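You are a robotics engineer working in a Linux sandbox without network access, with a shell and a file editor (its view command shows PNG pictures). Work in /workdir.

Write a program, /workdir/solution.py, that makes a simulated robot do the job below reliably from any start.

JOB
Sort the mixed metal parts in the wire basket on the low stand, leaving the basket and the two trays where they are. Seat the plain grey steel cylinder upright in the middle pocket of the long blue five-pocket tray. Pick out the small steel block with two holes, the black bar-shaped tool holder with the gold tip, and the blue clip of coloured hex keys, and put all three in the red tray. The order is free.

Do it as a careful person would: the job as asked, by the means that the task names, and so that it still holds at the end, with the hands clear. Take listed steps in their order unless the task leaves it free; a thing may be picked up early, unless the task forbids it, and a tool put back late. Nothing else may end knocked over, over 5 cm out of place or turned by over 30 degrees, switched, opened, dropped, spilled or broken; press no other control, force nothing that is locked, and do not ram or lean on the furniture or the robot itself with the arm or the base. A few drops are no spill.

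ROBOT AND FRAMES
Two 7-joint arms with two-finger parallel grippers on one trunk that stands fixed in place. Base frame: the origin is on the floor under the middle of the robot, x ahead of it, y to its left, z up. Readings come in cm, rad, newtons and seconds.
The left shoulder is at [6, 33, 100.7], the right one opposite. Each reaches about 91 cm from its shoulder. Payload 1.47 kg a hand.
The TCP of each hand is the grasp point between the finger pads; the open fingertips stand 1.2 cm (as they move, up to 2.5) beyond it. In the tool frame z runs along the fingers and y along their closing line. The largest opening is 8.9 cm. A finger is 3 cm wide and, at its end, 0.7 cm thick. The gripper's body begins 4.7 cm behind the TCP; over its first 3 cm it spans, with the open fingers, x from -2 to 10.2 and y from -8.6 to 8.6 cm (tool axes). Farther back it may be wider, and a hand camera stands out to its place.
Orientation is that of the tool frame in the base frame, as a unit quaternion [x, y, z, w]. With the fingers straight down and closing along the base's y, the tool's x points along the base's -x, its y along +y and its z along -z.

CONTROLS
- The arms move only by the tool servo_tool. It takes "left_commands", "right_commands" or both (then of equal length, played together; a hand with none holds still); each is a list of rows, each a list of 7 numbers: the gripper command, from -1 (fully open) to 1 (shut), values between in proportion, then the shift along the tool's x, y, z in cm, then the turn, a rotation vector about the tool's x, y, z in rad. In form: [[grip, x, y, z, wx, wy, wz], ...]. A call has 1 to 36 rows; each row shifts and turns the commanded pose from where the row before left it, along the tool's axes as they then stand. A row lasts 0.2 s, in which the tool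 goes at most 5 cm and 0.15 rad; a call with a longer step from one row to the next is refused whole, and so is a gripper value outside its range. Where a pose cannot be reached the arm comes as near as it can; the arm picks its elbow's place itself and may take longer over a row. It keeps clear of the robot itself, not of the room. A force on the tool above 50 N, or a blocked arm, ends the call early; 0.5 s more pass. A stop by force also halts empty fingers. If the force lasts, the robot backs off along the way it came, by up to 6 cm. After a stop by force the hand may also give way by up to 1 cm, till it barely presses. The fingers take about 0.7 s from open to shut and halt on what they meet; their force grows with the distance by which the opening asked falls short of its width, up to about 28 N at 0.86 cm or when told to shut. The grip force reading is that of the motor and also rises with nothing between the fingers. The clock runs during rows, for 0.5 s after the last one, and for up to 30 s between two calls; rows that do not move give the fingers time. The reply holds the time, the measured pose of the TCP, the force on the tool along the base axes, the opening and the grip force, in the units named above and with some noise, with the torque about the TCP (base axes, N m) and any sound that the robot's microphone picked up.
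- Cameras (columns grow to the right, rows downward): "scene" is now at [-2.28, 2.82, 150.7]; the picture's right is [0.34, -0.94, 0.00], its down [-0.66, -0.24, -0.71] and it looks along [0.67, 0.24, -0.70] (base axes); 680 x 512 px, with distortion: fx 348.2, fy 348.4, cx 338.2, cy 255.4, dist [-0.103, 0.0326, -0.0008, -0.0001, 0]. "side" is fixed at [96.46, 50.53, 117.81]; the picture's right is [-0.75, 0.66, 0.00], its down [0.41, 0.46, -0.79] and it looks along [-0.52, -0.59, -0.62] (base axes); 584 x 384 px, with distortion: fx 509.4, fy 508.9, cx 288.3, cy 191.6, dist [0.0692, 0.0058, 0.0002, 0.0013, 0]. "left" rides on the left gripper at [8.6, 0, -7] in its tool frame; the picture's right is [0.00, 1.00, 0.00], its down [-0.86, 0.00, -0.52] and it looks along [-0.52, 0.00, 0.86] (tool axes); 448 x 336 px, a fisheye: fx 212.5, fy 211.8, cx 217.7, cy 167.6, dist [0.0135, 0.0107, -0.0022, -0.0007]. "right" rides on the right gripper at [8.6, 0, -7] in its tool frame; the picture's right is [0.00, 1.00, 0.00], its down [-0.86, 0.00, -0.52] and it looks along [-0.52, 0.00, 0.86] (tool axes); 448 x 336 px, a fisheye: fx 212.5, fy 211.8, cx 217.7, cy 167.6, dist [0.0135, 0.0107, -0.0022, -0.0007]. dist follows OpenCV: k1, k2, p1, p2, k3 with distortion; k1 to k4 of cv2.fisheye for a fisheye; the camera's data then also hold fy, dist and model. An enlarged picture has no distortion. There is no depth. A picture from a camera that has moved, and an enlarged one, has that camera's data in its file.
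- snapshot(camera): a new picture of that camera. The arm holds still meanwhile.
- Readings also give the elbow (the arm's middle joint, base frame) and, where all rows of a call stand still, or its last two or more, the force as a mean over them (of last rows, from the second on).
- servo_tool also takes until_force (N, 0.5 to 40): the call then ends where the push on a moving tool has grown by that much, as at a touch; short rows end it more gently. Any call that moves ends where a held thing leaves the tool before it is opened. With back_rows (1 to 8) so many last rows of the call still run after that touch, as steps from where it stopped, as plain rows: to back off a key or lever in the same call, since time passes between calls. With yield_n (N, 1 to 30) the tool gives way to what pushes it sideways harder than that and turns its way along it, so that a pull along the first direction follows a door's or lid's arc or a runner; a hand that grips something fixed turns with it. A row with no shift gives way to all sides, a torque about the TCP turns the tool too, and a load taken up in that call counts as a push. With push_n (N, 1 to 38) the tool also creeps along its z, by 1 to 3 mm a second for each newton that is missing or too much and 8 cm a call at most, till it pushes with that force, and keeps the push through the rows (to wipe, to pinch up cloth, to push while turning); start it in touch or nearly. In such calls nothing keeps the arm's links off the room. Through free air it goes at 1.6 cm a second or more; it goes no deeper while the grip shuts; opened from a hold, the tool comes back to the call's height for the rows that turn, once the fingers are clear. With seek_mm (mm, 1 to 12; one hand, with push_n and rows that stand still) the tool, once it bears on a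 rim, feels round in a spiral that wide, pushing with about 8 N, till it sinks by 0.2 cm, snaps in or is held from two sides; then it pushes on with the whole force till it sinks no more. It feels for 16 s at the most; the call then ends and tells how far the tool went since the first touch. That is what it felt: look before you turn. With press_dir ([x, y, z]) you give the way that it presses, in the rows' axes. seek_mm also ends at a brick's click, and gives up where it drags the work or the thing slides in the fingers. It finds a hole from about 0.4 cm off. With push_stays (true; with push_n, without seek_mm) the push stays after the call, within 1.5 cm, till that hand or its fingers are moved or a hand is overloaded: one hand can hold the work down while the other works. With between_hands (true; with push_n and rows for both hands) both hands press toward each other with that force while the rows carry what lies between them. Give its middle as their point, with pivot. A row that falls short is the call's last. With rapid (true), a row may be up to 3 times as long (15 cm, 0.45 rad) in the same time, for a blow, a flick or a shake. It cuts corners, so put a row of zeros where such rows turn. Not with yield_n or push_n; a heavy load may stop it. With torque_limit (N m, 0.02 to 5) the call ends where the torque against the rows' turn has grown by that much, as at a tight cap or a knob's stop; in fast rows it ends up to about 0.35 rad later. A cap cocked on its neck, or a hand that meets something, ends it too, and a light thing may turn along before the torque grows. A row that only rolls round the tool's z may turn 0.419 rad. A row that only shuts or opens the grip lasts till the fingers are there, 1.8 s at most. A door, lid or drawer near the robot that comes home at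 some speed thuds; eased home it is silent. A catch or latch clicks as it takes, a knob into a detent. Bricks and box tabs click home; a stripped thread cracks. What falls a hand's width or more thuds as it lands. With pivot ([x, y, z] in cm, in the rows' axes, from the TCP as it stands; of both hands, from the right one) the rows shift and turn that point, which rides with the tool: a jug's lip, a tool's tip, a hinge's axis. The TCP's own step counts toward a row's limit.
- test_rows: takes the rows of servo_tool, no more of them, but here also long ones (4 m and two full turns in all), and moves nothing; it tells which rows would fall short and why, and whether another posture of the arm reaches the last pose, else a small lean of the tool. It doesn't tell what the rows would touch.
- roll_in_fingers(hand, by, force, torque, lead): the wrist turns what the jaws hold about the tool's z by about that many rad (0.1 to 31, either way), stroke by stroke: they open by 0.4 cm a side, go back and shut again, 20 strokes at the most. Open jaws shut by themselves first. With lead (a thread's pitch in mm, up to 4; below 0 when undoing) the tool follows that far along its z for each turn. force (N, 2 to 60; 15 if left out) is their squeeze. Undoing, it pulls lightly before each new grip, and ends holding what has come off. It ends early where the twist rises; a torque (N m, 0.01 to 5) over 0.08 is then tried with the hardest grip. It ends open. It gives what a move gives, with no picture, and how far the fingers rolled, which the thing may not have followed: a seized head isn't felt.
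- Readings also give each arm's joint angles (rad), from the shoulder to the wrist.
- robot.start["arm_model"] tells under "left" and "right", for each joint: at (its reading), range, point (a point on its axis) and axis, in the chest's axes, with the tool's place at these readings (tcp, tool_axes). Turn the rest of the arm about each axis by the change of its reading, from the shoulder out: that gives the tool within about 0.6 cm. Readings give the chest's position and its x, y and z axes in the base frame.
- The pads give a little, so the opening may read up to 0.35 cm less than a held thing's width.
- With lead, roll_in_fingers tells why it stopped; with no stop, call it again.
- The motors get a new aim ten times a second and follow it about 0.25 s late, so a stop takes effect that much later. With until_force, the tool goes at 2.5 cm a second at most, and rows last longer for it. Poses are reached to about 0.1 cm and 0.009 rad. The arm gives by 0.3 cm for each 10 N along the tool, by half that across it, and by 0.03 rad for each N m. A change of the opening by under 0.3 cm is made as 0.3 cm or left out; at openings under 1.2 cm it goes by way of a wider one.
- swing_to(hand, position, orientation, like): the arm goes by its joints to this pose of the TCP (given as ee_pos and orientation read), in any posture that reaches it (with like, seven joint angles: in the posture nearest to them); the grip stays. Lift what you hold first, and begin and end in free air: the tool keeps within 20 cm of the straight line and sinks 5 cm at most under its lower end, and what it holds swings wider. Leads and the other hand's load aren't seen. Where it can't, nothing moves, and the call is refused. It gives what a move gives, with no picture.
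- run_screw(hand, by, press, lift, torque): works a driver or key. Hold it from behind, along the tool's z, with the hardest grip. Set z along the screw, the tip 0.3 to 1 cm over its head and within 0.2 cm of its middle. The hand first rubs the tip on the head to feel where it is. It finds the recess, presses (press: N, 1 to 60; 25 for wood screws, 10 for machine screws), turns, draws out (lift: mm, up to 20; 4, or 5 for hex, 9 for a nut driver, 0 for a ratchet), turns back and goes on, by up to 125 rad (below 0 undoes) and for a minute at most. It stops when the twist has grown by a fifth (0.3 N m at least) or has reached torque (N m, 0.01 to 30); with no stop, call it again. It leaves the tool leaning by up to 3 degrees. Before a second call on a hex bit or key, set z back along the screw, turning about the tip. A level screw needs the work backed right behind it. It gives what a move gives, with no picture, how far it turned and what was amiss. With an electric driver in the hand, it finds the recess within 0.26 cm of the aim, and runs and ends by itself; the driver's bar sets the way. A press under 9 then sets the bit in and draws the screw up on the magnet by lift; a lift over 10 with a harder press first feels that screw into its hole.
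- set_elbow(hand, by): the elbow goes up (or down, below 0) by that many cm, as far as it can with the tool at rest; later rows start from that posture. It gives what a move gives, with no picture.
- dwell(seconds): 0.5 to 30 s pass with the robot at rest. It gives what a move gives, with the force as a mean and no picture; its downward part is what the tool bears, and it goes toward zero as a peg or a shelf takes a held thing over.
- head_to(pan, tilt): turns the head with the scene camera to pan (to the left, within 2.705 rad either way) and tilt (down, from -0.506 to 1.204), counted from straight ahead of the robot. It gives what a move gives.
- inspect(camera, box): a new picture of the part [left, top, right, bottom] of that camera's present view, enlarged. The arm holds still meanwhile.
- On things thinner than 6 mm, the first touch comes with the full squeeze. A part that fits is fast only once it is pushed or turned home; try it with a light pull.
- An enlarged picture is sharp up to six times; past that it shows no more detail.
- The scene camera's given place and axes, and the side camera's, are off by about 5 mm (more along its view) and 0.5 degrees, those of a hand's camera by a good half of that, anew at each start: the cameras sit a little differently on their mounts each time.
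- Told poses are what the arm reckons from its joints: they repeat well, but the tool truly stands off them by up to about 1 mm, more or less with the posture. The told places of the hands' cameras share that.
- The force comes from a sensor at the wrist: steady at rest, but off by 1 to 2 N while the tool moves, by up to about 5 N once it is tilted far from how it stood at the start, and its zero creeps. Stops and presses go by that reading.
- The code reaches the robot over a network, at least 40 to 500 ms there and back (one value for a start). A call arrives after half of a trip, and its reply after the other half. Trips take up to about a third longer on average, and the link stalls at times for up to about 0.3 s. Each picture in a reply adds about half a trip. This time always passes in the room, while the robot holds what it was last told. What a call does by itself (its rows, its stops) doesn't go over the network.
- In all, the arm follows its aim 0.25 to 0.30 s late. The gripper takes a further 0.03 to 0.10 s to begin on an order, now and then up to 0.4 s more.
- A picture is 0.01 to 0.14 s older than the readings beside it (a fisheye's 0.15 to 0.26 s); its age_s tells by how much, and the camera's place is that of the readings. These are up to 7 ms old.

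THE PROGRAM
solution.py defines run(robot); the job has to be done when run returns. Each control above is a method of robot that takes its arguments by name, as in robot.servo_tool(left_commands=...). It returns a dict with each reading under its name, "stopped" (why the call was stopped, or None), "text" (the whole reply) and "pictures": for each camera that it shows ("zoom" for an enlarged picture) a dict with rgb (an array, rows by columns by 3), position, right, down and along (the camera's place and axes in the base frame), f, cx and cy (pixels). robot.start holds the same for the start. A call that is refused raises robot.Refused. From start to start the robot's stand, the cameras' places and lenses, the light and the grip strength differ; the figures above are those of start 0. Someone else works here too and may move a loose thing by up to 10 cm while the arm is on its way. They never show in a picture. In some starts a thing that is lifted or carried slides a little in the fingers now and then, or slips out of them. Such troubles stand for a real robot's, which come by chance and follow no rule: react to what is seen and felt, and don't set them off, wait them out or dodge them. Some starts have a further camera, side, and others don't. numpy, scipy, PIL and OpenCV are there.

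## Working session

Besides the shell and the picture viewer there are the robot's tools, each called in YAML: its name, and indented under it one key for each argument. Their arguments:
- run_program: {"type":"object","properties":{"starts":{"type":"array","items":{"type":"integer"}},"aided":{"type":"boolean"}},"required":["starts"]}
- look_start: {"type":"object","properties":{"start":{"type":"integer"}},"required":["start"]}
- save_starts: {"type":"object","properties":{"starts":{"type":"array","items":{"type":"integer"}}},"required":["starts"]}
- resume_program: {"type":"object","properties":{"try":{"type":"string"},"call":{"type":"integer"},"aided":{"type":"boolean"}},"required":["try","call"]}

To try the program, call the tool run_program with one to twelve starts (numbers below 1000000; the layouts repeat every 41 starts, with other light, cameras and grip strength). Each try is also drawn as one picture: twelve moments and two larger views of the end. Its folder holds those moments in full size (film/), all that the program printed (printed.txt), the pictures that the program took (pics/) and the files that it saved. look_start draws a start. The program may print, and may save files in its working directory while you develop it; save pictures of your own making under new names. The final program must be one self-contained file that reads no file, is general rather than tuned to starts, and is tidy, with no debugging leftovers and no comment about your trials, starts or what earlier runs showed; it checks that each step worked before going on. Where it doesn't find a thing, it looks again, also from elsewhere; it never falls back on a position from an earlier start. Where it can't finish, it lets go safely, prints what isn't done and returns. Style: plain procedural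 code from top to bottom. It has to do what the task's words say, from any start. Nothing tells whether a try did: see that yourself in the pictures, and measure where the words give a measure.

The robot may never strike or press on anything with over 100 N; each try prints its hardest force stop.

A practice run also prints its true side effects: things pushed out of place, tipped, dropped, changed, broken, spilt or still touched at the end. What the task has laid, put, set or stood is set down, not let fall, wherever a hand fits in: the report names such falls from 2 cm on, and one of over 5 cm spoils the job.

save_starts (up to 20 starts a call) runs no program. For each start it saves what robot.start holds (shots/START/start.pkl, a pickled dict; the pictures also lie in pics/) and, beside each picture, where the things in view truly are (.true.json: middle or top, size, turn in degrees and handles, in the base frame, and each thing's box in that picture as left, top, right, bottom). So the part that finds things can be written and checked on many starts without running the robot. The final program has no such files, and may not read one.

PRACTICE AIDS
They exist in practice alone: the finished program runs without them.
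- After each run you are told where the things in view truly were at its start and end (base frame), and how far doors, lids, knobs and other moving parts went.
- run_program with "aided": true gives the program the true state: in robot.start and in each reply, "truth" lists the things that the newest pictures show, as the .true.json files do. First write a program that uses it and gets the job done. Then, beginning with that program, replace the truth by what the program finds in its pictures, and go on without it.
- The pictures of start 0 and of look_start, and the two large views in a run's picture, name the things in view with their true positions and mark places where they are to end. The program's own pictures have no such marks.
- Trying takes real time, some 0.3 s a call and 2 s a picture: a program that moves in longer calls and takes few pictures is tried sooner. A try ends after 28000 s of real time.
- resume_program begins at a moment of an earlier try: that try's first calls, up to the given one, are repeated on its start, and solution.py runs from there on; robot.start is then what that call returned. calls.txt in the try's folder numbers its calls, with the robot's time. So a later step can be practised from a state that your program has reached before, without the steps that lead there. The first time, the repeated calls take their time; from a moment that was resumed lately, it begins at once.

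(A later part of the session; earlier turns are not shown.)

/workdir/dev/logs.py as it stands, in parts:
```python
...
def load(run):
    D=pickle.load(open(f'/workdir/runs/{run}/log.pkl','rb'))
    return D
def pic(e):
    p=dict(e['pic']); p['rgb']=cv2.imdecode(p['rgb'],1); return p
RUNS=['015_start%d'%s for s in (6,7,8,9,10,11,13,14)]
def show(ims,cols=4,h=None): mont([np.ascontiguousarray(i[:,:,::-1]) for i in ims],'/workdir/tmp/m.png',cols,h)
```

```bash
cd /workdir; cat src/d_plan.py src/e_move.py
```

```text
# ---------------------------------------------------------------- choosing grasps and places


def tightness(spare, enough):
    """A cost that grows from 0 to 1 as the spare room shrinks from enough to nothing."""
    return np.clip(1 - spare / enough, 0, 1) ** 2


def pad_depth(width, tilt):
    """How far the pads' lowest corner is below the TCP."""
    return fingertip(width) * np.cos(tilt) + PAD_HALF * abs(np.sin(tilt))


def hold_cost(name, size, tool):
    """How poorly the pads hold a thing, given the tool's pose in one of the thing's lying frames."""
    across, along = np.meshgrid(np.linspace(-1.45, 1.45, 15), fingertip(size[1]) - np.linspace(0.1, 4.0, 20))
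    pad = carried(tool, np.column_stack([across.ravel(), 0 * across.ravel(), along.ravel()]))[:, [0, 2]]
    face, least = size[[0, 2]] / 2, 2.0
    if name == "cylinder":
        face, least = np.where(face > 2.5, face, 0.3), 1.3
    patch = pad[np.all(np.abs(pad) <= face, axis=1)]
    area = len(patch) * 0.0425
    if area < least:
        return np.inf
    middle = patch.mean(0)
    twist = WEIGHT[name] * abs(middle[0]) / np.linalg.norm(patch - middle, axis=1).mean()
    return np.inf if twist > 18 else twist / 18 + (least / area) ** 2


def holds(name, pose, roll=0.0):
    """The ways in which the pads could take a thing in this pose, with the hand leaning sideways by roll.

    Each has its cost, the tool's pose, the width between the pads, and the thing's pose in the tool's frame.
    """
    found = []
    for frame, size in lying_frames(name, pose):
        if size[1] > 6:
            continue
        standing = size[2] > 5
        offsets = (-1.2, -0.6, 0.0) if name == "cylinder" and standing else np.arange(-size[0] / 2 - 1, 3, 0.4)
        lifts = (2.4, 3.0) if standing else (0.3, 0.8, 1.3)
        for tilt, offset, lift in product(TILTS, offsets, lifts):
            local = shift(offset, 0, lift + pad_depth(size[1], tilt) - size[2] / 2) @ lean(tilt)
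            cost = hold_cost(name, size, local) + 0.3 * abs(tilt) + 4 * abs(roll) + (size[1] > size[0] + 0.1)
            if np.isfinite(cost):
                tool = frame @ raised(turn(x=roll), abs(np.sin(roll)) * (size[1] / 2 + 1.2)) @ local
                found.append(SimpleNamespace(cost=cost, tool=tool, width=size[1],
                                             opening=size[1] + size[2] * abs(np.sin(roll)) * (name != "cylinder"),
                                             held=np.linalg.inv(frame @ local) @ pose))
    return found


def grasps(job, name, hand):
    """Those holds that this hand reaches and has room for, cheapest first, each with the opening to come with."""
    pose = job.poses[name]
    boxes = surroundings(job, without=[name]) + [(*box, -0.1) for box in thing_boxes(name, pose)]
    found = []
    for roll in (0.0, 0.2, -0.2, 0.4, -0.4):
        options = holds(name, pose, roll)
        tools = np.array([option.tool for option in options])
        reach = spare_reach(hand, tools)
        for play, opening in product((1.6, 0.7), {option.opening for option in options}):
            todo = np.flatnonzero((reach > 0) & [option.opening == opening for option in options])
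            room = np.min([hand_gaps(job, hand, raised(tools[todo], rise), opening + spare, boxes)
                           for rise, spare in [(0, 0.3), *product(RISES, [play])]], 0)
            for i, spare in zip(todo[room > 0], room[room > 0]):
                options[i].cost += tightness(reach[i], 1.5) + 0.5 * tightness(spare, 0.3) + 0.5 * (play < 1)
                options[i].play = play
                found.append(options[i])
                reach[i] = -1
        if len(found) > 10:
            break
    return sorted(found, key=lambda grasp: grasp.cost)


def tray_frame(job):
    """A frame on the red tray's floor, with x along the tray and away from the right shoulder."""
    frame = job.poses["red"] @ shift(z=WALL - SIZE["red"][2] / 2)
    if frame[:3, 0] @ (frame[:3, 3] - SHOULDER["right"]) < 0:
        frame = frame @ turn(z=np.pi)
    return frame


def resting_ways(name, pose):
    """Turns of a thing's own frame that lay it lengthwise along x, the same side up as now if it lies."""
    frames = [(frame, size) for frame, size in lying_frames(name, pose) if size[0] == SIZE[name].max()]
    if frames:
        return [(np.linalg.inv(frame) @ pose, size) for frame, size in frames]
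    return [(turn(x=x) @ turn(z=z), SIZE[name]) for x, z in product((0, np.pi), repeat=2)]


def tray_places(job, name):
    """Poses for a part in the red tray, with their costs and the height each is let go above its rest.

    The three parts only just fit side by side: the clip goes forward by one wall, the block back by the
    other, and the holder, nose first, between them. Lower places are always preferred.
    """
    frame, inside = tray_frame(job), SIZE["red"][:2] / 2 - WALL
    others = [(*box, 0.0) for other in PARTS if other != name for box in thing_boxes(other, job.poses[other])]
    side = TRAY_SIDE.get(name, 0)
    poses, costs, drops = [], [], []
    for way, size in resting_ways(name, job.poses[name]):
        length, across = inside[0] - size[0] / 2 - 0.4, inside[1] - size[1] / 2 - 1.9
        for pitch, yaw in np.radians([(0, 0)] if side else list(product((0, 5, 10), (0, -4, -8)))):
            grid = np.array(list(product(np.linspace(-length, length, 26 if side else 6),
                                         np.linspace(-across, across, 5 if side else 37))))
            low = size[0] / 2 * np.sin(pitch) + size[2] / 2 * np.cos(pitch)
            turned = turn(z=yaw) @ turn(y=pitch) @ way
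            level = np.array([frame @ shift(x, y, low) @ turned for x, y in grid])
            rest, spare = np.full(len(grid), 9.0), np.zeros(len(grid))
            for height in np.arange(4.0, -0.01, -0.2):
                room = thing_gaps(name, raised(level, height), others)
                free = (room > -0.08) & ((rest <= height + 0.21) | (height > 3.99))
                rest[free], spare[free] = height, room[free]
            cost = 3 * rest + 6 * pitch + abs(yaw) - 3 * np.minimum(spare, 0.4)
            if side:
                cost += (2.0 if side > 0 else 0.4) * (length - side * grid[:, 0]) + 0.5 * (across - side * grid[:, 1])
            for drop in (0.0, 0.6, 1.2):
                poses += [raised(pose, height + drop) for pose, height in zip(level[rest < 5], rest[rest < 5])]
                costs += list(cost[rest < 5] + 2 * drop)
                drops += [drop] * np.sum(rest < 5)
    return np.array(poses), np.array(costs), np.array(drops)


def pocket_pose(job):
    """The cylinder's pose when it is seated in the middle pocket."""
    return job.poses["blue"] @ shift(z=POCKET_FLOOR + (SIZE["cylinder"][2] - SIZE["blue"][2]) / 2)


def final_places(job, name):
    if name != "cylinder":
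        return tray_places(job, name)
    seat = shift(*pocket_pose(job)[:3, 3])
    poses = np.array([seat @ turn(z=z) @ turn(x=x) for z in np.radians(range(0, 360, 5)) for x in (0, np.pi)])
    return poses, np.zeros(len(poses)), np.zeros(len(poses))


def floor_places(job, name):
    """Free places on the basket's floor for a part, the same side up as now."""
    ways = [turn(), turn(x=np.pi)] if name == "cylinder" else [resting_ways(name, job.poses[name])[0][0]]
    poses = []
    for way, z in product(ways, np.radians(range(0, 360, 30))):
        turned = shift(z=half_height(name, way)) @ turn(z=z) @ way
        poses += [job.basket @ shift(x, y) @ turned for x in np.arange(-22, 23, 1.5) for y in np.arange(-10.5, 11, 1.5)]
    poses = np.array(poses)
    room = thing_gaps(name, poses, surroundings(job, without=[name], room=0.8)[1:])
    inside_tray = np.all(np.abs((np.linalg.inv(job.poses["red"]) @ poses)[:, :2, 3]) < SIZE["red"][:2] / 2, axis=1)
    keep = (room > 0) & ~inside_tray
    away = np.linalg.norm(poses[keep, :2, 3] - job.poses[name][:2, 3], axis=1)
    return poses[keep], 0.03 * away + tightness(room[keep], 1.5), np.zeros(keep.sum())


def best_pairs(job, name, hand, options, places, count=1):
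    """The cheapest pairs of a hold and a place at which the hand also reaches, fits and can open."""
    poses, place_costs, drops = places
    if not options or not len(poses):
        return []
    boxes = surroundings(job, without=[name], room=0.1)
    pairs = []
    for g, grasp in enumerate(options):
        tools = poses @ np.linalg.inv(grasp.held)
        reach = spare_reach(hand, tools)
        swing = np.arccos(np.clip(tools[:, :3, 1] @ grasp.tool[:3, 1], -1, 1))
        cost = grasp.cost + place_costs + 0.7 * tightness(reach, 1.0) + 0.1 * swing
        pairs += [np.column_stack([cost, 0 * cost + g, np.arange(len(poses))])[reach > 0]]
    pairs = np.concatenate(pairs)
    pairs = pairs[np.argsort(pairs[:, 0])][:150000]
    to_tool = np.linalg.inv([option.held for option in options])
    found = []
    for start in range(0, len(pairs), 1500):
        if len(found) >= count and found[count - 1].cost < pairs[start, 0] + 0.2:
            break
        costs, g, p = pairs[start:start + 1500].T
        g, p = g.astype(int), p.astype(int)
        tools, widths = poses[p] @ to_tool[g], np.array([options[k].width for k in g])
        room = np.full(len(g), 9.0)
        for width, rise in product(set(widths), RISES):
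            todo = (widths == width) & (room > 0)
            room[todo] = np.minimum(room[todo], hand_gaps(job, hand, raised(tools[todo], rise), width + RELEASE, boxes))
        found += [SimpleNamespace(cost=costs[i] + tightness(room[i], 0.3), hand=hand, grasp=options[g[i]],
                                  tool=tools[i], pose=poses[p[i]], drop=drops[p[i]]) for i in np.flatnonzero(room > 0)]
        found.sort(key=lambda pair: pair.cost)
    return found[:count]


def relay_places(job, name, ideal):
    """Places on the basket's floor from which a part can be taken with one of the ideal holds."""
    poses, costs, drops = floor_places(job, name)
    onward = np.full(len(poses), np.inf)
    boxes = surroundings(job, without=[name])
    for pair in ideal[:3]:
        for flip in (turn(), turn(z=np.pi), turn(x=np.pi), turn(y=np.pi)):
            tools = poses @ flip @ np.linalg.inv(pair.grasp.held)
            reach = spare_reach(pair.hand, tools)
            todo = np.flatnonzero(reach > 0.5)
            room = np.min([hand_gaps(job, pair.hand, raised(tools[todo], rise), pair.grasp.width + 2.6, boxes)
                           for rise in (0.6, HOVER)], 0)
            cost = pair.cost - ideal[0].cost + tightness(reach[todo], 2.5) + tightness(room, 0.8)
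            onward[todo] = np.minimum(onward[todo], np.where(room > 0, cost, np.inf))
    keep = np.isfinite(onward)
    return poses[keep], (costs + onward)[keep], drops[keep]


def plan_part(job, name, tolerance):
    """The next move for a part: to its final place, or to a stop from which that can be done much better."""
    def cheapest(options, places, count=1):
        pairs = [pair for hand in SHOULDER for pair in best_pairs(job, name, hand, options[hand], places, count)]
        return sorted(pairs, key=lambda pair: pair.cost)

    options = {hand: grasps(job, name, hand) for hand in SHOULDER}
    places = final_places(job, name)
    direct = cheapest(options, places)
    ideal = cheapest(dict.fromkeys(SHOULDER, holds(name, job.poses[name])), places, 10)
    if direct and (not ideal or direct[0].cost < ideal[0].cost + tolerance):
        return direct[0], None
    stops = relay_places(job, name, ideal)
    relay = cheapest({hand: options[hand][:150] for hand in SHOULDER}, stops)
    if relay:
        return relay[0], stops
    if direct:
        return direct[0], None
    raise Trouble(f"there is no way to move the {WORDS[name]}")


def plan_slide(job, name):
    """How to slide a part that lies in the red tray over to its wall, to make room for the next one.

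    The hand either closes on wall and part together, one finger outside, or pushes with shut fingers.
    """
    side, frame = TRAY_SIDE[name], tray_frame(job)
    lying = np.linalg.inv(frame) @ job.poses[name]
    corners = carried(lying, CORNERS * SIZE[name] / 2)
    width = SIZE[name][np.abs(lying[1, :3]).argmax()]
    outside, far = SIZE["red"][1] / 2, (side * corners[:, 1]).min()
    span = outside - far + 0.8
    squeeze = (outside + 0.4 - span / 2, span), (outside - (width + WALL) / 2, width + WALL)
    push = (far - FINGER - 0.4, 0.0), (outside - WALL - width - FINGER + 0.15, 0.0)
    boxes, beside = surroundings(job, room=0.1), surroundings(job, without=["red", name], room=0.1)
    best = None
    for hand, way, tilt, x, lift in product(SHOULDER, (squeeze, push), TILTS, np.arange(-7, 7, 0.3), (0.3, 0.8, 1.3)):
        (first, wide), (last, narrow) = way
        tip = x + fingertip(narrow) * np.sin(tilt) + PAD_HALF * np.cos(tilt) * np.array([-1, 1])
        overlap = min(tip[1], corners[:, 0].max()) - max(tip[0], corners[:, 0].min())
        cost = 0.15 * abs(tip.mean() - lying[0, 3]) + 0.3 * (abs(tilt) + lift) - 0.5 * overlap + (way is push)
        if wide > FULL_OPENING or overlap < 1 or lift + 0.8 + 0.6 * (way is push) > corners[:, 2].max():
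            continue
        start, end = (frame @ shift(x, side * y, lift + pad_depth(narrow, tilt)) @ lean(tilt) for y in (first, last))
        reach = spare_reach(hand, [start, end]).min()
        if reach > 0 and (not best or cost < best.cost):
            room = min(hand_gaps(job, hand, [raised(start, rise) for rise in RISES], wide, boxes).min(),
                       hand_gaps(job, hand, [raised(end, rise) for rise in RISES], min(narrow + 0.8, wide), beside).min())
            cost += tightness(reach, 0.5) + tightness(room, 0.3)
            if room > 0 and (not best or cost < best.cost):
                best = SimpleNamespace(cost=cost, hand=hand, start=start, end=end, wide=wide, narrow=narrow)
    return best

# ---------------------------------------------------------------- moving


def tool_pose(reading, hand):
    pose = shift(*reading[hand + "_ee_pos"])
    pose[:3, :3] = Rotation.from_quat(reading[hand + "_orientation"]).as_matrix()
    return pose


def grip_command(opening):
    return float(np.clip(1 - 2 * opening / FULL_OPENING, -1, 1))


def set_opening(job, hand, opening):
    """Open or close the fingers, and tell how far apart they are then."""
    job.opening[hand] = opening
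    job.now = job.robot.servo_tool(**{hand + "_commands": [[grip_command(opening)] + [0.0] * 6] * 3})
    return job.now[hand + "_width"]


def move(job, hand, way, guard=None, step=3.0, opening=None):
    """Go straight through the poses of the way, and tell whether the last one was reached.

    With a guard, the hand stops where it meets that force. With an opening, the fingers go there meanwhile.
    """
    poses = [job.aim[hand]]
    for goal in way:
        poses += between(poses[-1], goal, step, 0.12)
    openings = np.linspace(job.opening[hand], job.opening[hand] if opening is None else opening, len(poses))
    job.opening[hand] = openings[-1]
    rows = []
    for before, after, width in zip(poses, poses[1:] + poses[-1:], [*openings[1:], openings[-1]]):
        rows.append([grip_command(width), *map(float, difference(np.eye(4), np.linalg.inv(before) @ after))])
    for first in range(0, len(rows), 36):
        job.now = job.robot.servo_tool(**{hand + "_commands": rows[first:first + 36]},
                                       **({"until_force": guard} if guard else {}))
        if job.now["stopped"]:
            break
    error = difference(tool_pose(job.now, hand), way[-1])
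    arrived = not job.now["stopped"] and np.linalg.norm(error[:3]) < 0.5 and np.linalg.norm(error[3:]) < 0.03
    job.aim[hand] = way[-1] if arrived else tool_pose(job.now, hand)
    if job.load and job.load.hand == hand:
        job.poses[job.load.name] = job.aim[hand] @ job.load.held
        if abs(job.now[hand + "_width"] - job.load.width) > 0.5:
            raise Trouble(f"the {WORDS[job.load.name]} has slipped from the fingers")
    return arrived


def route(job, hand, goal):
    """The lowest way up, across and down that the arm reaches and that keeps hand and load clear."""
    start, load = job.aim[hand], job.load if job.load and job.load.hand == hand else None
    width, joints = load.width if load else job.opening[hand], np.array(job.now[hand + "_joint angles"])

    def clear(poses, room):
        boxes = surroundings(job, without=[load.name] if load else [], room=room)
        spare = min(spare_reach(hand, poses).min() + 0.2, hand_gaps(job, hand, poses, width, boxes).min() + 0.1)
        return spare > 0 and (not load or thing_gaps(load.name, poses @ load.held, boxes).min() > 0)

    for lift, inward, about in product(np.arange(0, 20), (0, 4, 8), (0, np.pi)):
        level = max(start[2, 3], goal[2, 3]) + lift
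        first, last = raised(start, level - start[2, 3]), raised(goal, level - goal[2, 3])
        middle = nudged(first, difference(first, last) / 2)
        middle = nudged(middle, np.r_[inward * unit(SHOULDER[hand] - middle[:3, 3]) * [1, 1, 0], 0, 0, about])
        across = [first] + between(first, middle, 1.5, 0.1) + between(middle, last, 1.5, 0.1)
        upright = [raised(end, rise) for end in (start, goal) for rise in np.arange(HOVER, level - end[2, 3], 1.5)]
        way = [first, middle, last, goal]
        if clear(np.array(across), 0.9) and clear(np.array(upright + [first]), 0.0):
            if arm_room(job, hand, joints, [start] + way) > min(0.0, arm_room(job, hand, joints, [start] * 2) - 0.1):
                return way
    raise Trouble(f"the {hand} hand finds no free way")


def travel(job, hand, goal):
    """Go to a pose by a free route, feeling the way wherever the hand is down among the things."""
    way = route(job, hand, goal)
    low = job.basket[2, 3] + 12
    if way[0][2, 3] < low:
        legs = [(way[:1], None), (way[1:], BUMP)]
    elif goal[2, 3] < low:
        legs = [(way[:3] + [raised(goal, low - goal[2, 3])], None), ([goal], BUMP)]
    else:
        legs = [(way, None)]
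    for leg, guard in legs:
        if not move(job, hand, leg, guard):
            raise Trouble(f"the {hand} hand was stopped on its way")


def swing(job, hand, tool, like):
    job.now = job.robot.swing_to(hand=hand, position=tool[:3, 3].tolist(), like=list(map(float, like)),
                                 orientation=Rotation.from_matrix(tool[:3, :3]).as_quat().tolist())
    job.aim[hand] = tool_pose(job.now, hand)


def approach(job, hand, work, opening):
    """Go to the first of the poses of some work; high above it, set the elbow so that the wrist stays clear in all."""
    gate = raised(work[0], job.basket[2, 3] + GATE_HEIGHT - work[0][2, 3])
    travel(job, hand, gate)
    if hand not in job.calibrated:
        calibrate(job, hand)
    set_opening(job, hand, opening)
    joints = np.array(job.now[hand + "_joint angles"])
    options = [joints] + postures(job, hand, joints)
    rooms = np.array([arm_room(job, hand, option, [gate] + work) for option in options])
    best = np.argmax(np.minimum(rooms, 2.0) - [0.6 * abs(option[2]) + 0.3 * (option is not joints) for option in options])
    print('    posture', rooms.round(1), [round(o[2], 2) for o in options], best)
    if rooms[best] < 0:
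        raise Trouble(f"the {hand} wrist would come too near the basket")
    if best:
        swing(job, hand, gate, options[best])
    travel(job, hand, work[0])


def rise(job, hand, height=HOVER):
    if not move(job, hand, [raised(job.aim[hand], height)], step=1.0):
        raise Trouble(f"the {hand} hand was stopped on its way up")


def lower(job, hand, tool, beyond):
    """Go down to a pose, and up to so far beyond, until something is felt; tell how high above it that is."""
    if move(job, hand, [raised(tool, 0.6)], TOUCH, step=0.4):
        move(job, hand, [raised(tool, -beyond)], TOUCH, step=0.12)
    return job.aim[hand][2, 3] - tool[2, 3]


def parked(hand):
    return shift(42, SHOULDER[hand][1], PARK_HEIGHT) @ lean(0)


def ready_arms(job):
    """Lift both hands, draw them back out of the head's view, and turn their cameras ahead."""
    for hand in SHOULDER:
        rise(job, hand, max(PARK_HEIGHT - job.aim[hand][2, 3], 0))
    for hand in SHOULDER:
        move(job, hand, [shift(*(parked(hand) - job.aim[hand])[:3, 3]) @ job.aim[hand]])
        swing(job, hand, parked(hand), ELBOW_UP)


def use_hand(job, hand):
    """Only one hand is over the basket at a time."""
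    if job.hand != hand:
        travel(job, job.hand, parked(job.hand))
        job.hand = hand
```

```bash
cd /workdir; cat src/g_task.py dev/stub.py dev/logs.py dev/build_aided.sh
```

```text
# ---------------------------------------------------------------- the steps of the job


def take(job, name, plan):
    """Look once more from above the part, go down, shut the fingers on it and lift it a little."""
    hand, grasp = plan.hand, plan.grasp
    use_hand(job, hand)
    opening = grasp.opening + grasp.play
    on_part = np.linalg.inv(job.poses[name]) @ grasp.tool
    above = raised(grasp.tool, HOVER)
    approach(job, hand, [above, grasp.tool, above, raised(plan.tool, HOVER), plan.tool], opening)
    confirm(job, hand, name)
    tool = job.poses[name] @ on_part
    if not move(job, hand, [raised(tool, HOVER), tool], TOUCH, step=0.5):
        raise Trouble(f"the hand met something on its way down to the {WORDS[name]}")
    width = set_opening(job, hand, 0.0)
    if abs(width - grasp.width) > 0.35:
        set_opening(job, hand, opening)
        raise Trouble(f"the fingers did not close on the {WORDS[name]} as they should")
    job.load = SimpleNamespace(name=name, hand=hand, held=grasp.held, width=grasp.width, tool=tool, cost=0.0)
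    rise(job, hand, 1.8)
    look_at_load(job)


def release(job, play):
    hand, width = job.load.hand, job.load.width
    job.load = None
    set_opening(job, hand, width + play)
    rise(job, hand)


def aim_at(job, places, limit):
    """The best of the places for the load as it now sits in the fingers."""
    load = job.load
    load.tool = job.aim[load.hand]
    pairs = best_pairs(job, load.name, load.hand, [load], places)
    if not pairs or pairs[0].cost > limit:
        raise Trouble(f"the {WORDS[load.name]} has shifted too far in the fingers")
    return pairs[0]


def put_in_tray(job, plan):
    name, hand = job.load.name, job.load.hand
    travel(job, hand, raised(plan.tool, HOVER + 0.4))
    look_at_load(job, "red")
    plan = aim_at(job, tray_places(job, name), plan.cost - plan.grasp.cost + 2.5)
    tool, way = plan.tool, [raised(plan.tool, HOVER + 0.4)]
    if name == "holder":
        # The gap is narrow: come down clear of the clip, then lean on the clip's side to miss the block.
        aside = tray_frame(job)[:3, 1] * TRAY_SIDE["keys"]
        wide, tool = shift(*(-0.35 * aside)) @ tool, shift(*(0.1 * aside)) @ tool
        way = [raised(wide, HOVER + 0.4), raised(wide, 1.15), raised(tool, 1.05)]
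    if not move(job, hand, way, TOUCH, step=0.5) or lower(job, hand, tool, 0.0 if plan.drop else 0.5) > 0.6:
        raise Trouble(f"the {WORDS[name]} met something on its way into the tray")
    release(job, RELEASE)


def put_in_pocket(job, plan):
    """Line the cylinder up with the pocket in one picture and lower it; if it lands on a wall, try again."""
    hand = job.load.hand
    travel(job, hand, raised(plan.tool, 2.4))
    for aside in [(0, 0), (0, 0), (0.18, 0), (-0.18, 0), (0, 0.18), (0, -0.18)]:
        look_at_load(job, "blue")
        tool = shift(*(job.poses["blue"][:3, :2] @ aside)) @ aim_at(job, final_places(job, "cylinder"), 3.0).tool
        if move(job, hand, [raised(tool, 1.8)], TOUCH, step=0.3) and lower(job, hand, tool, 0.5) < 0.5:
            release(job, 1.6)
            return
        rise(job, hand, 0.8)
    raise Trouble("the cylinder does not go into the pocket")


def put_on_floor(job, plan, places):
    hand = job.load.hand
    travel(job, hand, raised(plan.tool, 2.4))
    look_at_load(job)
    tool = aim_at(job, places, np.inf).tool
    travel(job, hand, raised(tool, 2.0))
    lower(job, hand, tool, 1.0)
    release(job, RELEASE)


def move_part(job, name):
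    """Take a part one move nearer to where it belongs."""
    job.tries[name] += 1
    plan, stops = plan_part(job, name, 0.7 * job.tries[name] ** 2)
    note(job, name, plan, stops)
    take(job, name, plan)
    if stops is not None:
        put_on_floor(job, plan, stops)
    elif name == "cylinder":
        put_in_pocket(job, plan)
    else:
        put_in_tray(job, plan)


def slide_part(job, name):
    job.slides[name] += 1
    plan = plan_slide(job, name)
    if not plan:
        return
    hand = plan.hand
    use_hand(job, hand)
    on_tray = np.linalg.inv(job.poses["red"]) @ [plan.start, plan.end]
    approach(job, hand, [raised(plan.start, HOVER + 0.4), plan.start, plan.end], plan.wide)
    confirm(job, hand, "red")
    start, end = job.poses["red"] @ on_tray
    if not move(job, hand, [raised(start, HOVER + 0.4), start], TOUCH, step=0.4):
        raise Trouble(f"the hand met something beside the {WORDS[name]}")
    move(job, hand, [end], BUMP, step=0.2, opening=max(plan.narrow - 0.3, 0))
    if plan.narrow:
        set_opening(job, hand, plan.narrow + 0.8)
    else:
        move(job, hand, [nudged(end, 0.2 * difference(end, start))])
    rise(job, hand)


def recover(job):
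    """After a trouble: set down whatever is still held, and lift the hand clear."""
    hand, load = job.hand, job.load
    if load and abs(job.now[hand + "_width"] - load.width) > 0.5:
        job.load = None
    try:
        if job.load:
            places = floor_places(job, load.name)
            put_on_floor(job, aim_at(job, places, np.inf), places)
        else:
            rise(job, hand)
    except Trouble as trouble:
        print("Trouble:", trouble)
        load, job.load = job.load, None
        if load and job.now[hand + "_width"] > 1:
            move(job, hand, [raised(job.aim[hand], job.basket[2, 3] + 2.5 - job.aim[hand][2, 3])], TOUCH, step=0.3)
            set_opening(job, hand, job.now[hand + "_width"] + RELEASE)
        move(job, hand, [raised(job.aim[hand], HOVER)], step=1.0)


def tray_corners(job, name):
    return carried(np.linalg.inv(tray_frame(job)) @ job.poses[name], CORNERS * SIZE[name] / 2)


def is_placed(job, name):
    if name == "cylinder":
        off = job.poses[name][:3, 3] - pocket_pose(job)[:3, 3]
        return np.hypot(off[0], off[1]) < 0.5 and abs(off[2]) < 0.6 and abs(job.poses[name][2, 2]) > 0.99
    corners = tray_corners(job, name)
    return np.all(np.abs(corners[:, :2]) < SIZE["red"][:2] / 2 + 0.1) and corners[:, 2].mean() < SIZE["red"][2]


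def next_step(job):
    """The step to do next and the part that it is for, or None when nothing more can be done."""
    waiting = [name for name in PARTS if not is_placed(job, name)]
    for name, side in TRAY_SIDE.items():
        gap = SIZE["red"][1] / 2 - WALL - np.max(side * tray_corners(job, name)[:, 1])
        if name not in waiting and "holder" in waiting and gap > 0.3 and job.slides[name] < 2:
            return slide_part, name
    waiting = [name for name in waiting if job.tries[name] < 8]
    return (move_part, min(waiting, key=lambda name: job.tries[name] // 4)) if waiting else None


def run(robot):
    job = SimpleNamespace(robot=watch(robot), now=robot.start, hand="right", load=None, basket=None, poses={},
                          aim={hand: tool_pose(robot.start, hand) for hand in SHOULDER},
                          opening=dict.fromkeys(SHOULDER, FULL_OPENING), calibrated=set(),
                          tries=dict.fromkeys(PARTS, 0), slides=dict.fromkeys(PARTS, 0))
    try:
        ready_arms(job)
        find_basket(job)
        for _ in range(14):
            survey(job)
            step = next_step(job)
            if not step:
                break
            try:
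                step[0](job, step[1])
            except Trouble as trouble:
                print("Trouble:", trouble, job.now["stopped"], job.now["time"])
                recover(job)
        travel(job, job.hand, parked(job.hand))
        print("Not done:", [name for name in PARTS if not is_placed(job, name)])
    finally:
        finish(job)

# ---------------------------------------------------------------- DEV: truth instead of vision
import pickle, io
LOG=[]
TRUE={"hex key set":("keys",0),"spare chuck jaw":("block",-90),"turning tool holder":("holder",-90),"steel blank":("cylinder",0),"reject tray":("red",0),"pocket tray":("blue",0)}
def things(r):
    T=r['truth']; return T['things'] if isinstance(T,dict) else T
def true_poses(r):
    out={}
    for t in things(r):
        if t['name'] in TRUE:
            n,a=TRUE[t['name']]; P=shift(*t['centre'])@turn(z=np.radians(t['yaw']+a))
            if n=='holder': P=P@shift(-.1,0,-.15)
            out[n]=(P,t)
        if t['name']=='blue tray third pocket' and 'blue' not in out: out['blue']=(shift(*t['top'])@turn(z=np.radians(t['yaw']))@shift(z=.4),dict(t,tilt=0))
    return out
def camera_pose(picture):
    pose = shift(*picture["position"])
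    pose[:3, :3] = np.column_stack([picture["right"], picture["down"], picture["along"]])
    return pose
def keep(job,tag,hand,r,key='zoom'):
    p=dict(r['pictures'][key]); p['rgb']=cv2.imencode('.png',p['rgb'])[1]
    LOG.append(dict(tag=tag,hand=hand,pic=p,truth=r.get('truth'),now={k:v for k,v in job.now.items() if k not in('pictures','truth','arm_model','text')},load=job.load and dict(vars(job.load)),poses=dict(job.poses)))
    return r
def zoom(job, hand, points, tag):
    lens = job.robot.start["pictures"][hand]
    mount=np.linalg.inv(tool_pose(job.robot.start,hand))@camera_pose(lens)
    local = carried(np.linalg.inv(job.aim[hand] @ mount), points)
    angle = np.arctan2(np.linalg.norm(local[:, :2], axis=1), local[:, 2])
    pixels = [lens["cx"], lens["cy"]] + lens["f"] * angle[:, None] * unit(local[:, :2])
    frame = np.array(lens["rgb"].shape[1::-1])
    low, high = np.maximum(pixels.min(0), 0), np.minimum(pixels.max(0), frame)
    side = int(np.clip((high - low).max(), 100, 300))
    corner = np.clip((low + high - side) / 2, 0, frame - side).astype(int)
    return keep(job,tag,hand,job.robot.inspect(camera=hand, box=[*corner.tolist(), *(corner + side).tolist()]))
def uvz(job,P):
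    L=np.linalg.inv(job.basket)@P; return f'(u{-L[0,3]:.1f} v{L[1,3]:.1f} z{L[2,3]:.1f} az{np.degrees(heading(P)):.0f} t{np.degrees(np.arcsin(P[2,0])):.0f})'
def watch(robot):
    class W:
        def __getattr__(s,k):
            f=getattr(robot,k)
            if k not in('servo_tool','swing_to'): return f
            def g(**kw):
                r=f(**kw)
                extra=[a for a in r if 'leant' in a or 'sound' in a or 'heard' in a or 'short' in a]
                if extra: print('   !!',r['time'],[(a,r[a]) for a in extra])
                return r
            return g
    return W()
def note(job,name,plan,stops):
    print(f"t={job.now['time']} {name} {plan.hand} {'final' if stops is None else 'relay'} cost {plan.cost:.2f} pick",uvz(job,plan.grasp.tool),'place',uvz(job,plan.tool),'drop',plan.drop)
def update(job,r,skip=None):
    moved=[]
    for n,(P,t) in true_poses(r).items():
        if n==skip: continue
        if n in job.poses and np.linalg.norm(job.poses[n][:3,3]-P[:3,3])>0.7: moved.append(n); print('   moved',n,uvz(job,job.poses[n]),'->',uvz(job,P),'tilt',t['tilt'])
        elif t['tilt']>3: print('   tilted',n,uvz(job,P),t['tilt'])
        if n=='cylinder' and n in job.poses: P[:3,:3]=job.poses[n][:3,:3]
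        if n in job.poses and P[:3,0]@job.poses[n][:3,0]<0 and n!='holder': P=P@turn(z=np.pi)
        job.poses[n]=P
    return moved
def find_basket(job):
    job.now=job.robot.head_to(pan=0.0,tilt=0.9)
    r=keep(job,'head','scene',job.robot.snapshot(camera='scene'),'scene')
    keep(job,'headzoom','scene',job.robot.inspect(camera='scene',box=[190,130,470,340]))
    T={t['name']:t for t in things(job.robot.start)}; k=T['blue tray third pocket']['top']
    b=dict(centre=min(((66.96,3.07),(74.03,-4.0),(74.03,3.07),(70.495,-0.465)),key=lambda c:np.hypot(c[0]-k[0],c[1]-k[1])),yaw=135)
    job.basket=shift(b['centre'][0],b['centre'][1],53.8)@turn(z=np.radians(b['yaw']-180)); update(job,r)
def viewpoint(job,x,y=-12):
    tool=job.basket@shift(x,y,26)@turn(z=np.pi/2)@lean(np.radians(25))
    while spare_reach('right',tool)[0]<2: tool=shift(*unit(SHOULDER['right']-tool[:3,3])*[1,1,0])@tool
    return tool
def calibrate(job,hand):
    set_opening(job,hand,FULL_OPENING)
    zoom(job,hand,carried(job.aim[hand],CORNERS*[2,5.6,2]),'fingers'); job.calibrated.add(hand)
def survey(job):
    hand='right'; use_hand(job,hand)
    for x in (6,-9):
        travel(job,hand,viewpoint(job,x))
        if x==6: set_opening(job,hand,FULL_OPENING)
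        if hand not in job.calibrated: calibrate(job,hand)
        if len(LOG)<8: keep(job,'wide',hand,job.robot.snapshot(camera=hand),hand)
        for s in (1,-1):
            update(job,zoom(job,hand,carried(job.basket,CORNERS*[14,15,0]+[s*11,0,2]),'survey'))
    F=np.linalg.inv(tray_frame(job))
    print(f"t={job.now['time']} survey red",uvz(job,job.poses['red']),'blue',uvz(job,job.poses['blue']),'in tray',{n:(F@job.poses[n])[:3,3].round(1).tolist() for n in PARTS[:3] if is_placed(job,n)})
def around(job,name,margin): return carried(job.poses[name],CORNERS*(SIZE[name]/2+[margin,margin,0]))
def confirm(job,hand,name):
    if name in update(job,zoom(job,hand,around(job,name,2.5),'confirm '+name)): raise Trouble(name+' has been moved')
    print('    J',job.now[hand+'_joint angles'])
def look_at_load(job,beside=None):
    load=job.load; pts=around(job,load.name,1.5)
    if beside=='red': pts=np.r_[pts,around(job,'red',1)]
    if beside=='blue': pts=np.r_[pts,carried(job.poses['blue'],CORNERS*[9,3.5,1])]
    r=zoom(job,load.hand,pts,'load '+load.name); update(job,r,load.name)
    T=true_poses(r)
    if load.name in T:
        P,t=T[load.name]; tool=tool_pose(job.now,load.hand)
        print('    in hand',load.name,(np.linalg.inv(tool)@P)[:3,3].round(2),'planned',load.held[:3,3].round(2),'tilt',t['tilt'],'F',job.now[load.hand+'_force'],'J',job.now[load.hand+'_joint angles'])
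        load.held=load.held.copy(); load.held[:3,3]=(np.linalg.inv(tool)@P)[:3,3]
def finish(job):
    pickle.dump(dict(log=LOG,start={k:v for k,v in job.robot.start.items() if k!='pictures'},lens={k:{a:b for a,b in v.items() if a!='rgb'} for k,v in job.robot.start['pictures'].items()}),open('log.pkl','wb'))
import pickle,cv2,glob,numpy as np,sys
sys.path.insert(0,'/workdir/dev'); from mont import mont
def load(run):
    D=pickle.load(open(f'/workdir/runs/{run}/log.pkl','rb'))
    return D
def pic(e):
    p=dict(e['pic']); p['rgb']=cv2.imdecode(p['rgb'],1); return p
RUNS=['015_start%d'%s for s in (6,7,8,9,10,11,13,14)]
def show(ims,cols=4,h=None): mont([np.ascontiguousarray(i[:,:,::-1]) for i in ims],'/workdir/tmp/m.png',cols,h)
cd /workdir; cat src/a_head.py src/b_geom.py src/d_plan.py src/e_move.py dev/stub.py src/g_task.py > solution.py
```

```bash
cd /workdir; cat dev/mont.py; cat > tmp/a.py <<'E'
import sys; sys.path.insert(0,'/workdir/dev')
from logs import *
for run in RUNS:
    D=load(run); print(run,[e['tag'] for e in D['log']])
D=load(RUNS[0]); e=D['log'][4]; print({k:v for k,v in e['pic'].items() if k!='rgb'}); print(e['truth']); print(e['now']); print(D['lens']); print(D['start'].keys())
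ims=[]
for run in RUNS:
    D=load(run); ims+=[pic(e)['rgb'] for e in D['log'] if e['tag']=='survey'][:2]
show(ims[:12],4,448)
E
python3 tmp/a.py
```

```text
import sys,cv2,numpy as np
def mont(files,out,cols=3,h=None):
    ims=[cv2.imread(f) if isinstance(f,str) else f for f in files]
    if h: ims=[cv2.resize(i,(int(i.shape[1]*h/i.shape[0]),h),interpolation=cv2.INTER_AREA if h<i.shape[0] else cv2.INTER_CUBIC) for i in ims]
    H=max(i.shape[0] for i in ims);W=max(i.shape[1] for i in ims)
    rows=(len(ims)+cols-1)//cols; o=np.zeros((H*rows,W*cols,3),np.uint8)
    for k,i in enumerate(ims): o[k//cols*H:k//cols*H+i.shape[0],k%cols*W:k%cols*W+i.shape[1]]=i
    cv2.imwrite(out,o)
if __name__=='__main__':
    mont(sys.argv[4:],sys.argv[1],int(sys.argv[2]),int(sys.argv[3]) or None)
015_start6 ['head', 'headzoom', 'fingers', 'wide', 'survey', 'survey', 'wide', 'survey', 'survey', 'fingers', 'confirm keys', 'load keys', 'survey', 'survey', 'survey', 'survey', 'confirm keys', 'load keys', 'load keys', 'survey', 'survey', 'survey', 'survey', 'confirm red', 'survey', 'survey', 'survey', 'survey', 'confirm block', 'load block', 'load block', 'survey', 'survey', 'survey', 'survey', 'confirm block', 'load block', 'load block', 'survey', 'survey', 'survey', 'survey', 'confirm red', 'survey', 'survey', 'survey', 'survey', 'confirm holder', 'load holder', 'load holder', 'survey', 'survey', 'survey', 'survey', 'confirm holder', 'load holder', 'load holder', 'load holder', 'survey', 'survey', 'survey', 'survey', 'confirm holder', 'load holder', 'load holder', 'survey', 'survey', 'survey', 'survey', 'confirm cylinder', 'load cylinder', 'load cylinder', 'load cylinder', 'survey', 'survey', 'survey', 'survey']
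015_start7 ['head', 'headzoom', 'fingers', 'wide', 'survey', 'survey', 'wide', 'survey', 'survey', 'fingers', 'confirm keys', 'load keys', 'load keys', 'survey', 'survey', 'survey', 'survey', 'confirm keys', 'load keys', 'load keys', 'survey', 'survey', 'survey', 'survey', 'confirm red', 'survey', 'survey', 'survey', 'survey', 'confirm block', 'load block', 'load block', 'survey', 'survey', 'survey', 'survey', 'confirm block', 'load block', 'load block', 'survey', 'survey', 'survey', 'survey', 'confirm red', 'survey', 'survey', 'survey', 'survey', 'confirm holder', 'load holder', 'load holder', 'survey', 'survey', 'survey', 'survey', 'confirm cylinder', 'load cylinder', 'load cylinder', 'survey', 'survey', 'survey', 'survey']
015_start8 ['head', 'headzoom', 'fingers', 'wide', 'survey', 'survey', 'wide', 'survey', 'survey', 'fingers', 'confirm keys', 'load keys', 'load keys', 'survey', 'survey', 'survey', 'survey', 'confirm keys', 'load keys', 'load keys', 'survey', 'survey', 'survey', 'survey', 'confirm red', 'survey', 'survey', 'survey', 'survey', 'confirm block', 'load block', 'load block', 'survey', 'survey', 'survey', 'survey', 'confirm red', 'survey', 'survey', 'survey', 'survey', 'confirm holder', 'load holder', 'load holder', 'survey', 'survey', 'survey', 'survey', 'confirm cylinder', 'load cylinder', 'load cylinder', 'survey', 'survey', 'survey', 'survey']
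015_start9 ['head', 'headzoom', 'fingers', 'wide', 'survey', 'survey', 'wide', 'survey', 'survey', 'fingers', 'confirm keys', 'load keys', 'load keys', 'survey', 'survey', 'survey', 'survey', 'confirm keys', 'load keys', 'survey', 'survey', 'survey', 'survey', 'confirm keys', 'load keys', 'load keys', 'survey', 'survey', 'survey', 'survey', 'confirm red', 'survey', 'survey', 'survey', 'survey', 'confirm block', 'load block', 'load block', 'survey', 'survey', 'survey', 'survey', 'confirm block', 'survey', 'survey', 'survey', 'survey', 'confirm block', 'load block', 'load block', 'survey', 'survey', 'survey', 'survey', 'confirm red', 'survey', 'survey', 'survey', 'survey', 'confirm holder', 'load holder', 'survey', 'survey', 'survey', 'survey', 'confirm holder', 'load holder', 'survey', 'survey', 'survey', 'survey', 'confirm holder', 'load holder', 'load holder', 'load holder', 'survey', 'survey', 'survey', 'survey', 'confirm holder', 'load holder', 'load holder', 'survey', 'survey', 'survey', 'survey', 'confirm cylinder', 'load cylinder', 'load cylinder', 'load cylinder', 'survey', 'survey', 'survey', 'survey']
015_start10 ['head', 'headzoom', 'fingers', 'wide', 'survey', 'survey', 'wide', 'survey', 'survey', 'fingers', 'confirm keys', 'load keys', 'load keys', 'survey', 'survey', 'survey', 'survey', 'confirm keys', 'load keys', 'load keys', 'survey', 'survey', 'survey', 'survey', 'confirm red', 'survey', 'survey', 'survey', 'survey', 'confirm block', 'load block', 'load block', 'survey', 'survey', 'survey', 'survey', 'confirm block', 'load block', 'load block', 'survey', 'survey', 'survey', 'survey', 'confirm red', 'survey', 'survey', 'survey', 'survey', 'confirm holder', 'load holder', 'load holder', 'survey', 'survey', 'survey', 'survey', 'confirm cylinder', 'load cylinder',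 'load cylinder', 'survey', 'survey', 'survey', 'survey']
015_start11 ['head', 'headzoom', 'fingers', 'wide', 'survey', 'survey', 'wide', 'survey', 'survey', 'fingers', 'confirm keys', 'load keys', 'load keys', 'survey', 'survey', 'survey', 'survey', 'confirm keys', 'load keys', 'load keys', 'survey', 'survey', 'survey', 'survey', 'confirm red', 'survey', 'survey', 'survey', 'survey', 'confirm block', 'load block', 'load block', 'survey', 'survey', 'survey', 'survey', 'confirm block', 'load block', 'load block', 'survey', 'survey', 'survey', 'survey', 'confirm red', 'survey', 'survey', 'survey', 'survey', 'confirm holder', 'load holder', 'load holder', 'survey', 'survey', 'survey', 'survey', 'confirm cylinder', 'load cylinder', 'load cylinder', 'survey', 'survey', 'survey', 'survey']
015_start13 ['head', 'headzoom', 'fingers', 'wide', 'survey', 'survey', 'wide', 'survey', 'survey', 'fingers', 'confirm keys', 'load keys', 'load keys', 'survey', 'survey', 'survey', 'survey', 'confirm keys', 'load keys', 'load keys', 'load keys', 'survey', 'survey', 'survey', 'survey', 'confirm keys', 'load keys', 'load keys', 'survey', 'survey', 'survey', 'survey', 'survey', 'survey', 'survey', 'survey', 'survey', 'survey', 'survey', 'survey', 'confirm block', 'load block', 'load block', 'survey', 'survey', 'survey', 'survey', 'survey', 'survey', 'survey', 'survey', 'survey', 'survey', 'survey', 'survey', 'confirm holder', 'load holder', 'load holder', 'load holder', 'survey', 'survey', 'survey', 'survey', 'confirm holder', 'load holder', 'load holder', 'load holder', 'survey', 'survey', 'survey', 'survey', 'confirm holder', 'load holder', 'load holder', 'load holder', 'survey', 'survey', 'survey', 'survey', 'confirm holder', 'load holder', 'survey', 'survey', 'survey', 'survey', 'confirm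 cylinder', 'load cylinder', 'load cylinder', 'survey', 'survey', 'survey', 'survey', 'confirm holder', 'load holder', 'load holder', 'load holder']
015_start14 ['head', 'headzoom', 'fingers', 'wide', 'survey', 'survey', 'wide', 'survey', 'survey', 'fingers', 'confirm keys', 'load keys', 'load keys', 'survey', 'survey', 'survey', 'survey', 'confirm keys', 'load keys', 'load keys', 'survey', 'survey', 'survey', 'survey', 'confirm red', 'survey', 'survey', 'survey', 'survey', 'confirm block', 'load block', 'load block', 'survey', 'survey', 'survey', 'survey', 'confirm block', 'load block', 'load block', 'survey', 'survey', 'survey', 'survey', 'confirm red', 'survey', 'survey', 'survey', 'survey', 'confirm holder', 'load holder', 'load holder', 'survey', 'survey', 'survey', 'survey', 'confirm holder', 'load holder', 'load holder', 'survey', 'survey', 'survey', 'survey', 'confirm cylinder', 'load cylinder', 'load cylinder', 'load cylinder', 'survey', 'survey', 'survey', 'survey']
{'position': array([73.29, -6.27, 89.89]), 'right': array([ 0.7043, -0.7099,  0.0035]), 'down': array([-0.7062, -0.7001,  0.106 ]), 'along': array([-0.0728, -0.0771, -0.9944]), 'f': 445.5, 'cx': 147.1, 'cy': 391.6, 'age_s': 0.206}
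[{'name': 'steel blank', 'centre': [67.7, 20.7, 56.8], 'size': [4.5, 4.5, 6.0], 'yaw': 135.0, 'tilt': 0, 'foot_top_z': [53.8, 59.8]}, {'name': 'blue tray third pocket', 'top': [75.0, 2.7, 54.2], 'size': [4.7, 4.7], 'yaw': -135.0}, {'name': 'spare chuck jaw', 'centre': [63.4, 2.3, 54.7], 'size': [2.6, 5.6, 1.8], 'yaw': 135.0, 'tilt': 0, 'foot_top_z': [53.8, 55.6]}, {'name': 'reject tray', 'centre': [82.0, -4.2, 55.8], 'size': [17.0, 9.0, 4.0], 'yaw': -135.0, 'tilt': 0, 'foot_top_z': [53.8, 57.8]}, {'name': 'turning tool holder', 'centre': [62.1, 13.7, 55.0], 'size': [2.0, 12.2, 2.3], 'yaw': 135.0, 'tilt': 0, 'foot_top_z': [53.8, 56.1]}, {'name': 'hex key set', 'centre': [73.3, 12.3, 55.2], 'size': [10.5, 3.6, 2.8], 'yaw': 135.0, 'tilt': 0, 'foot_top_z': [53.8, 56.6]}, {'name': 'bright parts basket', 'centre': [74.0, 3.1, 64.1], 'size': [58.6, 36.0, 21.6], 'yaw': 135.0, 'tilt': 0, 'foot_top_z': [53.3, 74.9], 'handles': [[94.5, -17.4, 74.5], [53.6, 23.5, 74.5]]}, {'name': 'pocket tray', 'centre': [75.0, 2.7, 54.6], 'size': [25.6, 5.4, 1.6], 'yaw': -135.0, 'tilt': 0, 'foot_top_z': [53.8, 55.4]}, {'name': 'stand mat', 'centre': [71.8, 9.9, 52.7], 'corners': [[36.8, 11.5, 47.6], [76.1, -27.8, 53.1], [109.8, 5.3, 53.1], [69.7, 44.7, 48.4]], 'top_z': 53.4, 'own_corners': [[109.8, 5.3, 53.1], [69.7, 44.7, 48.4], [36.8, 11.5, 47.6], [76.1, -27.8, 53.1]], 'lies_open': 0.96}]
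{'stopped': None, 'time': 26.8, 'left_ee_pos': [41.97, 32.99, 92.02], 'left_orientation': [1.0, -0.002, 0.0, 0.001], 'left_force': [-0.2, 0.2, 0.1], 'left_mean force': [-0.15, 0.2, 0.1], 'left_ft_torque': [-0.02, -0.02, 0.0], 'left_width': 8.88, 'left_gripper_force': 0.1, 'left_joint angles': [0.014, -0.312, -0.014, 2.501, -0.003, 0.955, 0.0], 'left_elbow': [2.01, 33.11, 130.21], 'right_ee_pos': [69.87, -9.71, 79.85], 'right_orientation': [0.902, 0.372, 0.202, -0.081], 'right_force': [-0.5, -0.1, -0.3], 'right_mean force': [-0.49, -0.11, -0.31], 'right_ft_torque': [0.03, -0.06, -0.01], 'right_width': 8.88, 'right_gripper_force': 0.0, 'right_joint angles': [0.129, 0.71, 0.225, 1.707, 0.171, 0.354, -0.66], 'right_elbow': [28.6, -28.91, 119.61], "right joints allow a turn about the tool's z of": [4.189, -3.142], 'chest position': [-0.0, 0.02, 100.69], 'chest axes': [[1.0, 0.0, 0.0], [0.0, 1.0, 0.0], [0.0, 0.0, 1.0]], 'head pan, tilt': [0.0, 0.902]}
{'scene': {'position': array([ -3.65,   1.15, 148.47]), 'right': array([ 0.1726, -0.985 ,  0.    ]), 'down': array([-0.8663, -0.1518, -0.476 ]), 'along': array([ 0.4688,  0.0821, -0.8795]), 'f': 296.0, 'cx': 338.2, 'cy': 255.4, 'fy': 296.1, 'dist': array([-1.03e-01,  3.26e-02, -8.00e-04, -1.00e-04,  0.00e+00]), 'model': 'radial', 'age_s': 0.054}, 'right': {'position': array([ 52.19, -14.08,  92.51]), 'right': array([7.e-04, 1.e+00, 5.e-04]), 'down': array([ 0.8565, -0.0009,  0.5163]), 'along': array([ 5.163e-01,  1.000e-04, -8.565e-01]), 'f': 212.5, 'cx': 217.7, 'cy': 167.6, 'fy': 211.8, 'dist': array([ 0.0135,  0.0107, -0.0022, -0.0007]), 'model': 'fisheye', 'age_s': 0.231}, 'left': {'position': array([29.26, 26.55, 88.25]), 'right': array([ 0.e+00,  1.e+00, -7.e-04]), 'down': array([8.557e-01, 3.000e-04, 5.175e-01]), 'along': array([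 5.175e-01, -5.000e-04, -8.557e-01]), 'f': 212.5, 'cx': 217.7, 'cy': 167.6, 'fy': 211.8, 'dist': array([ 0.0135,  0.0107, -0.0022, -0.0007]), 'model': 'fisheye', 'age_s': 0.195}, 'side': {'position': array([105.74,  -2.01, 138.35]), 'right': array([0.14  , 0.9902, 0.    ]), 'down': array([ 0.8512, -0.1204, -0.5108]), 'along': array([-0.5058,  0.0715, -0.8597]), 'f': 393.8, 'cx': 288.3, 'cy': 191.6, 'fy': 393.5, 'dist': array([0.0692, 0.0058, 0.0002, 0.0013, 0.    ]), 'model': 'radial', 'age_s': 0.038}}
dict_keys(['stopped', 'text', 'time', 'left_ee_pos', 'left_orientation', 'left_force', 'left_ft_torque', 'left_width', 'left_gripper_force', 'left_joint angles', 'left_elbow', 'right_ee_pos', 'right_orientation', 'right_force', 'right_ft_torque', 'right_width', 'right_gripper_force', 'right_joint angles', 'right_elbow', 'chest position', 'chest axes', 'head pan, tilt', 'truth', 'arm_model'])
```

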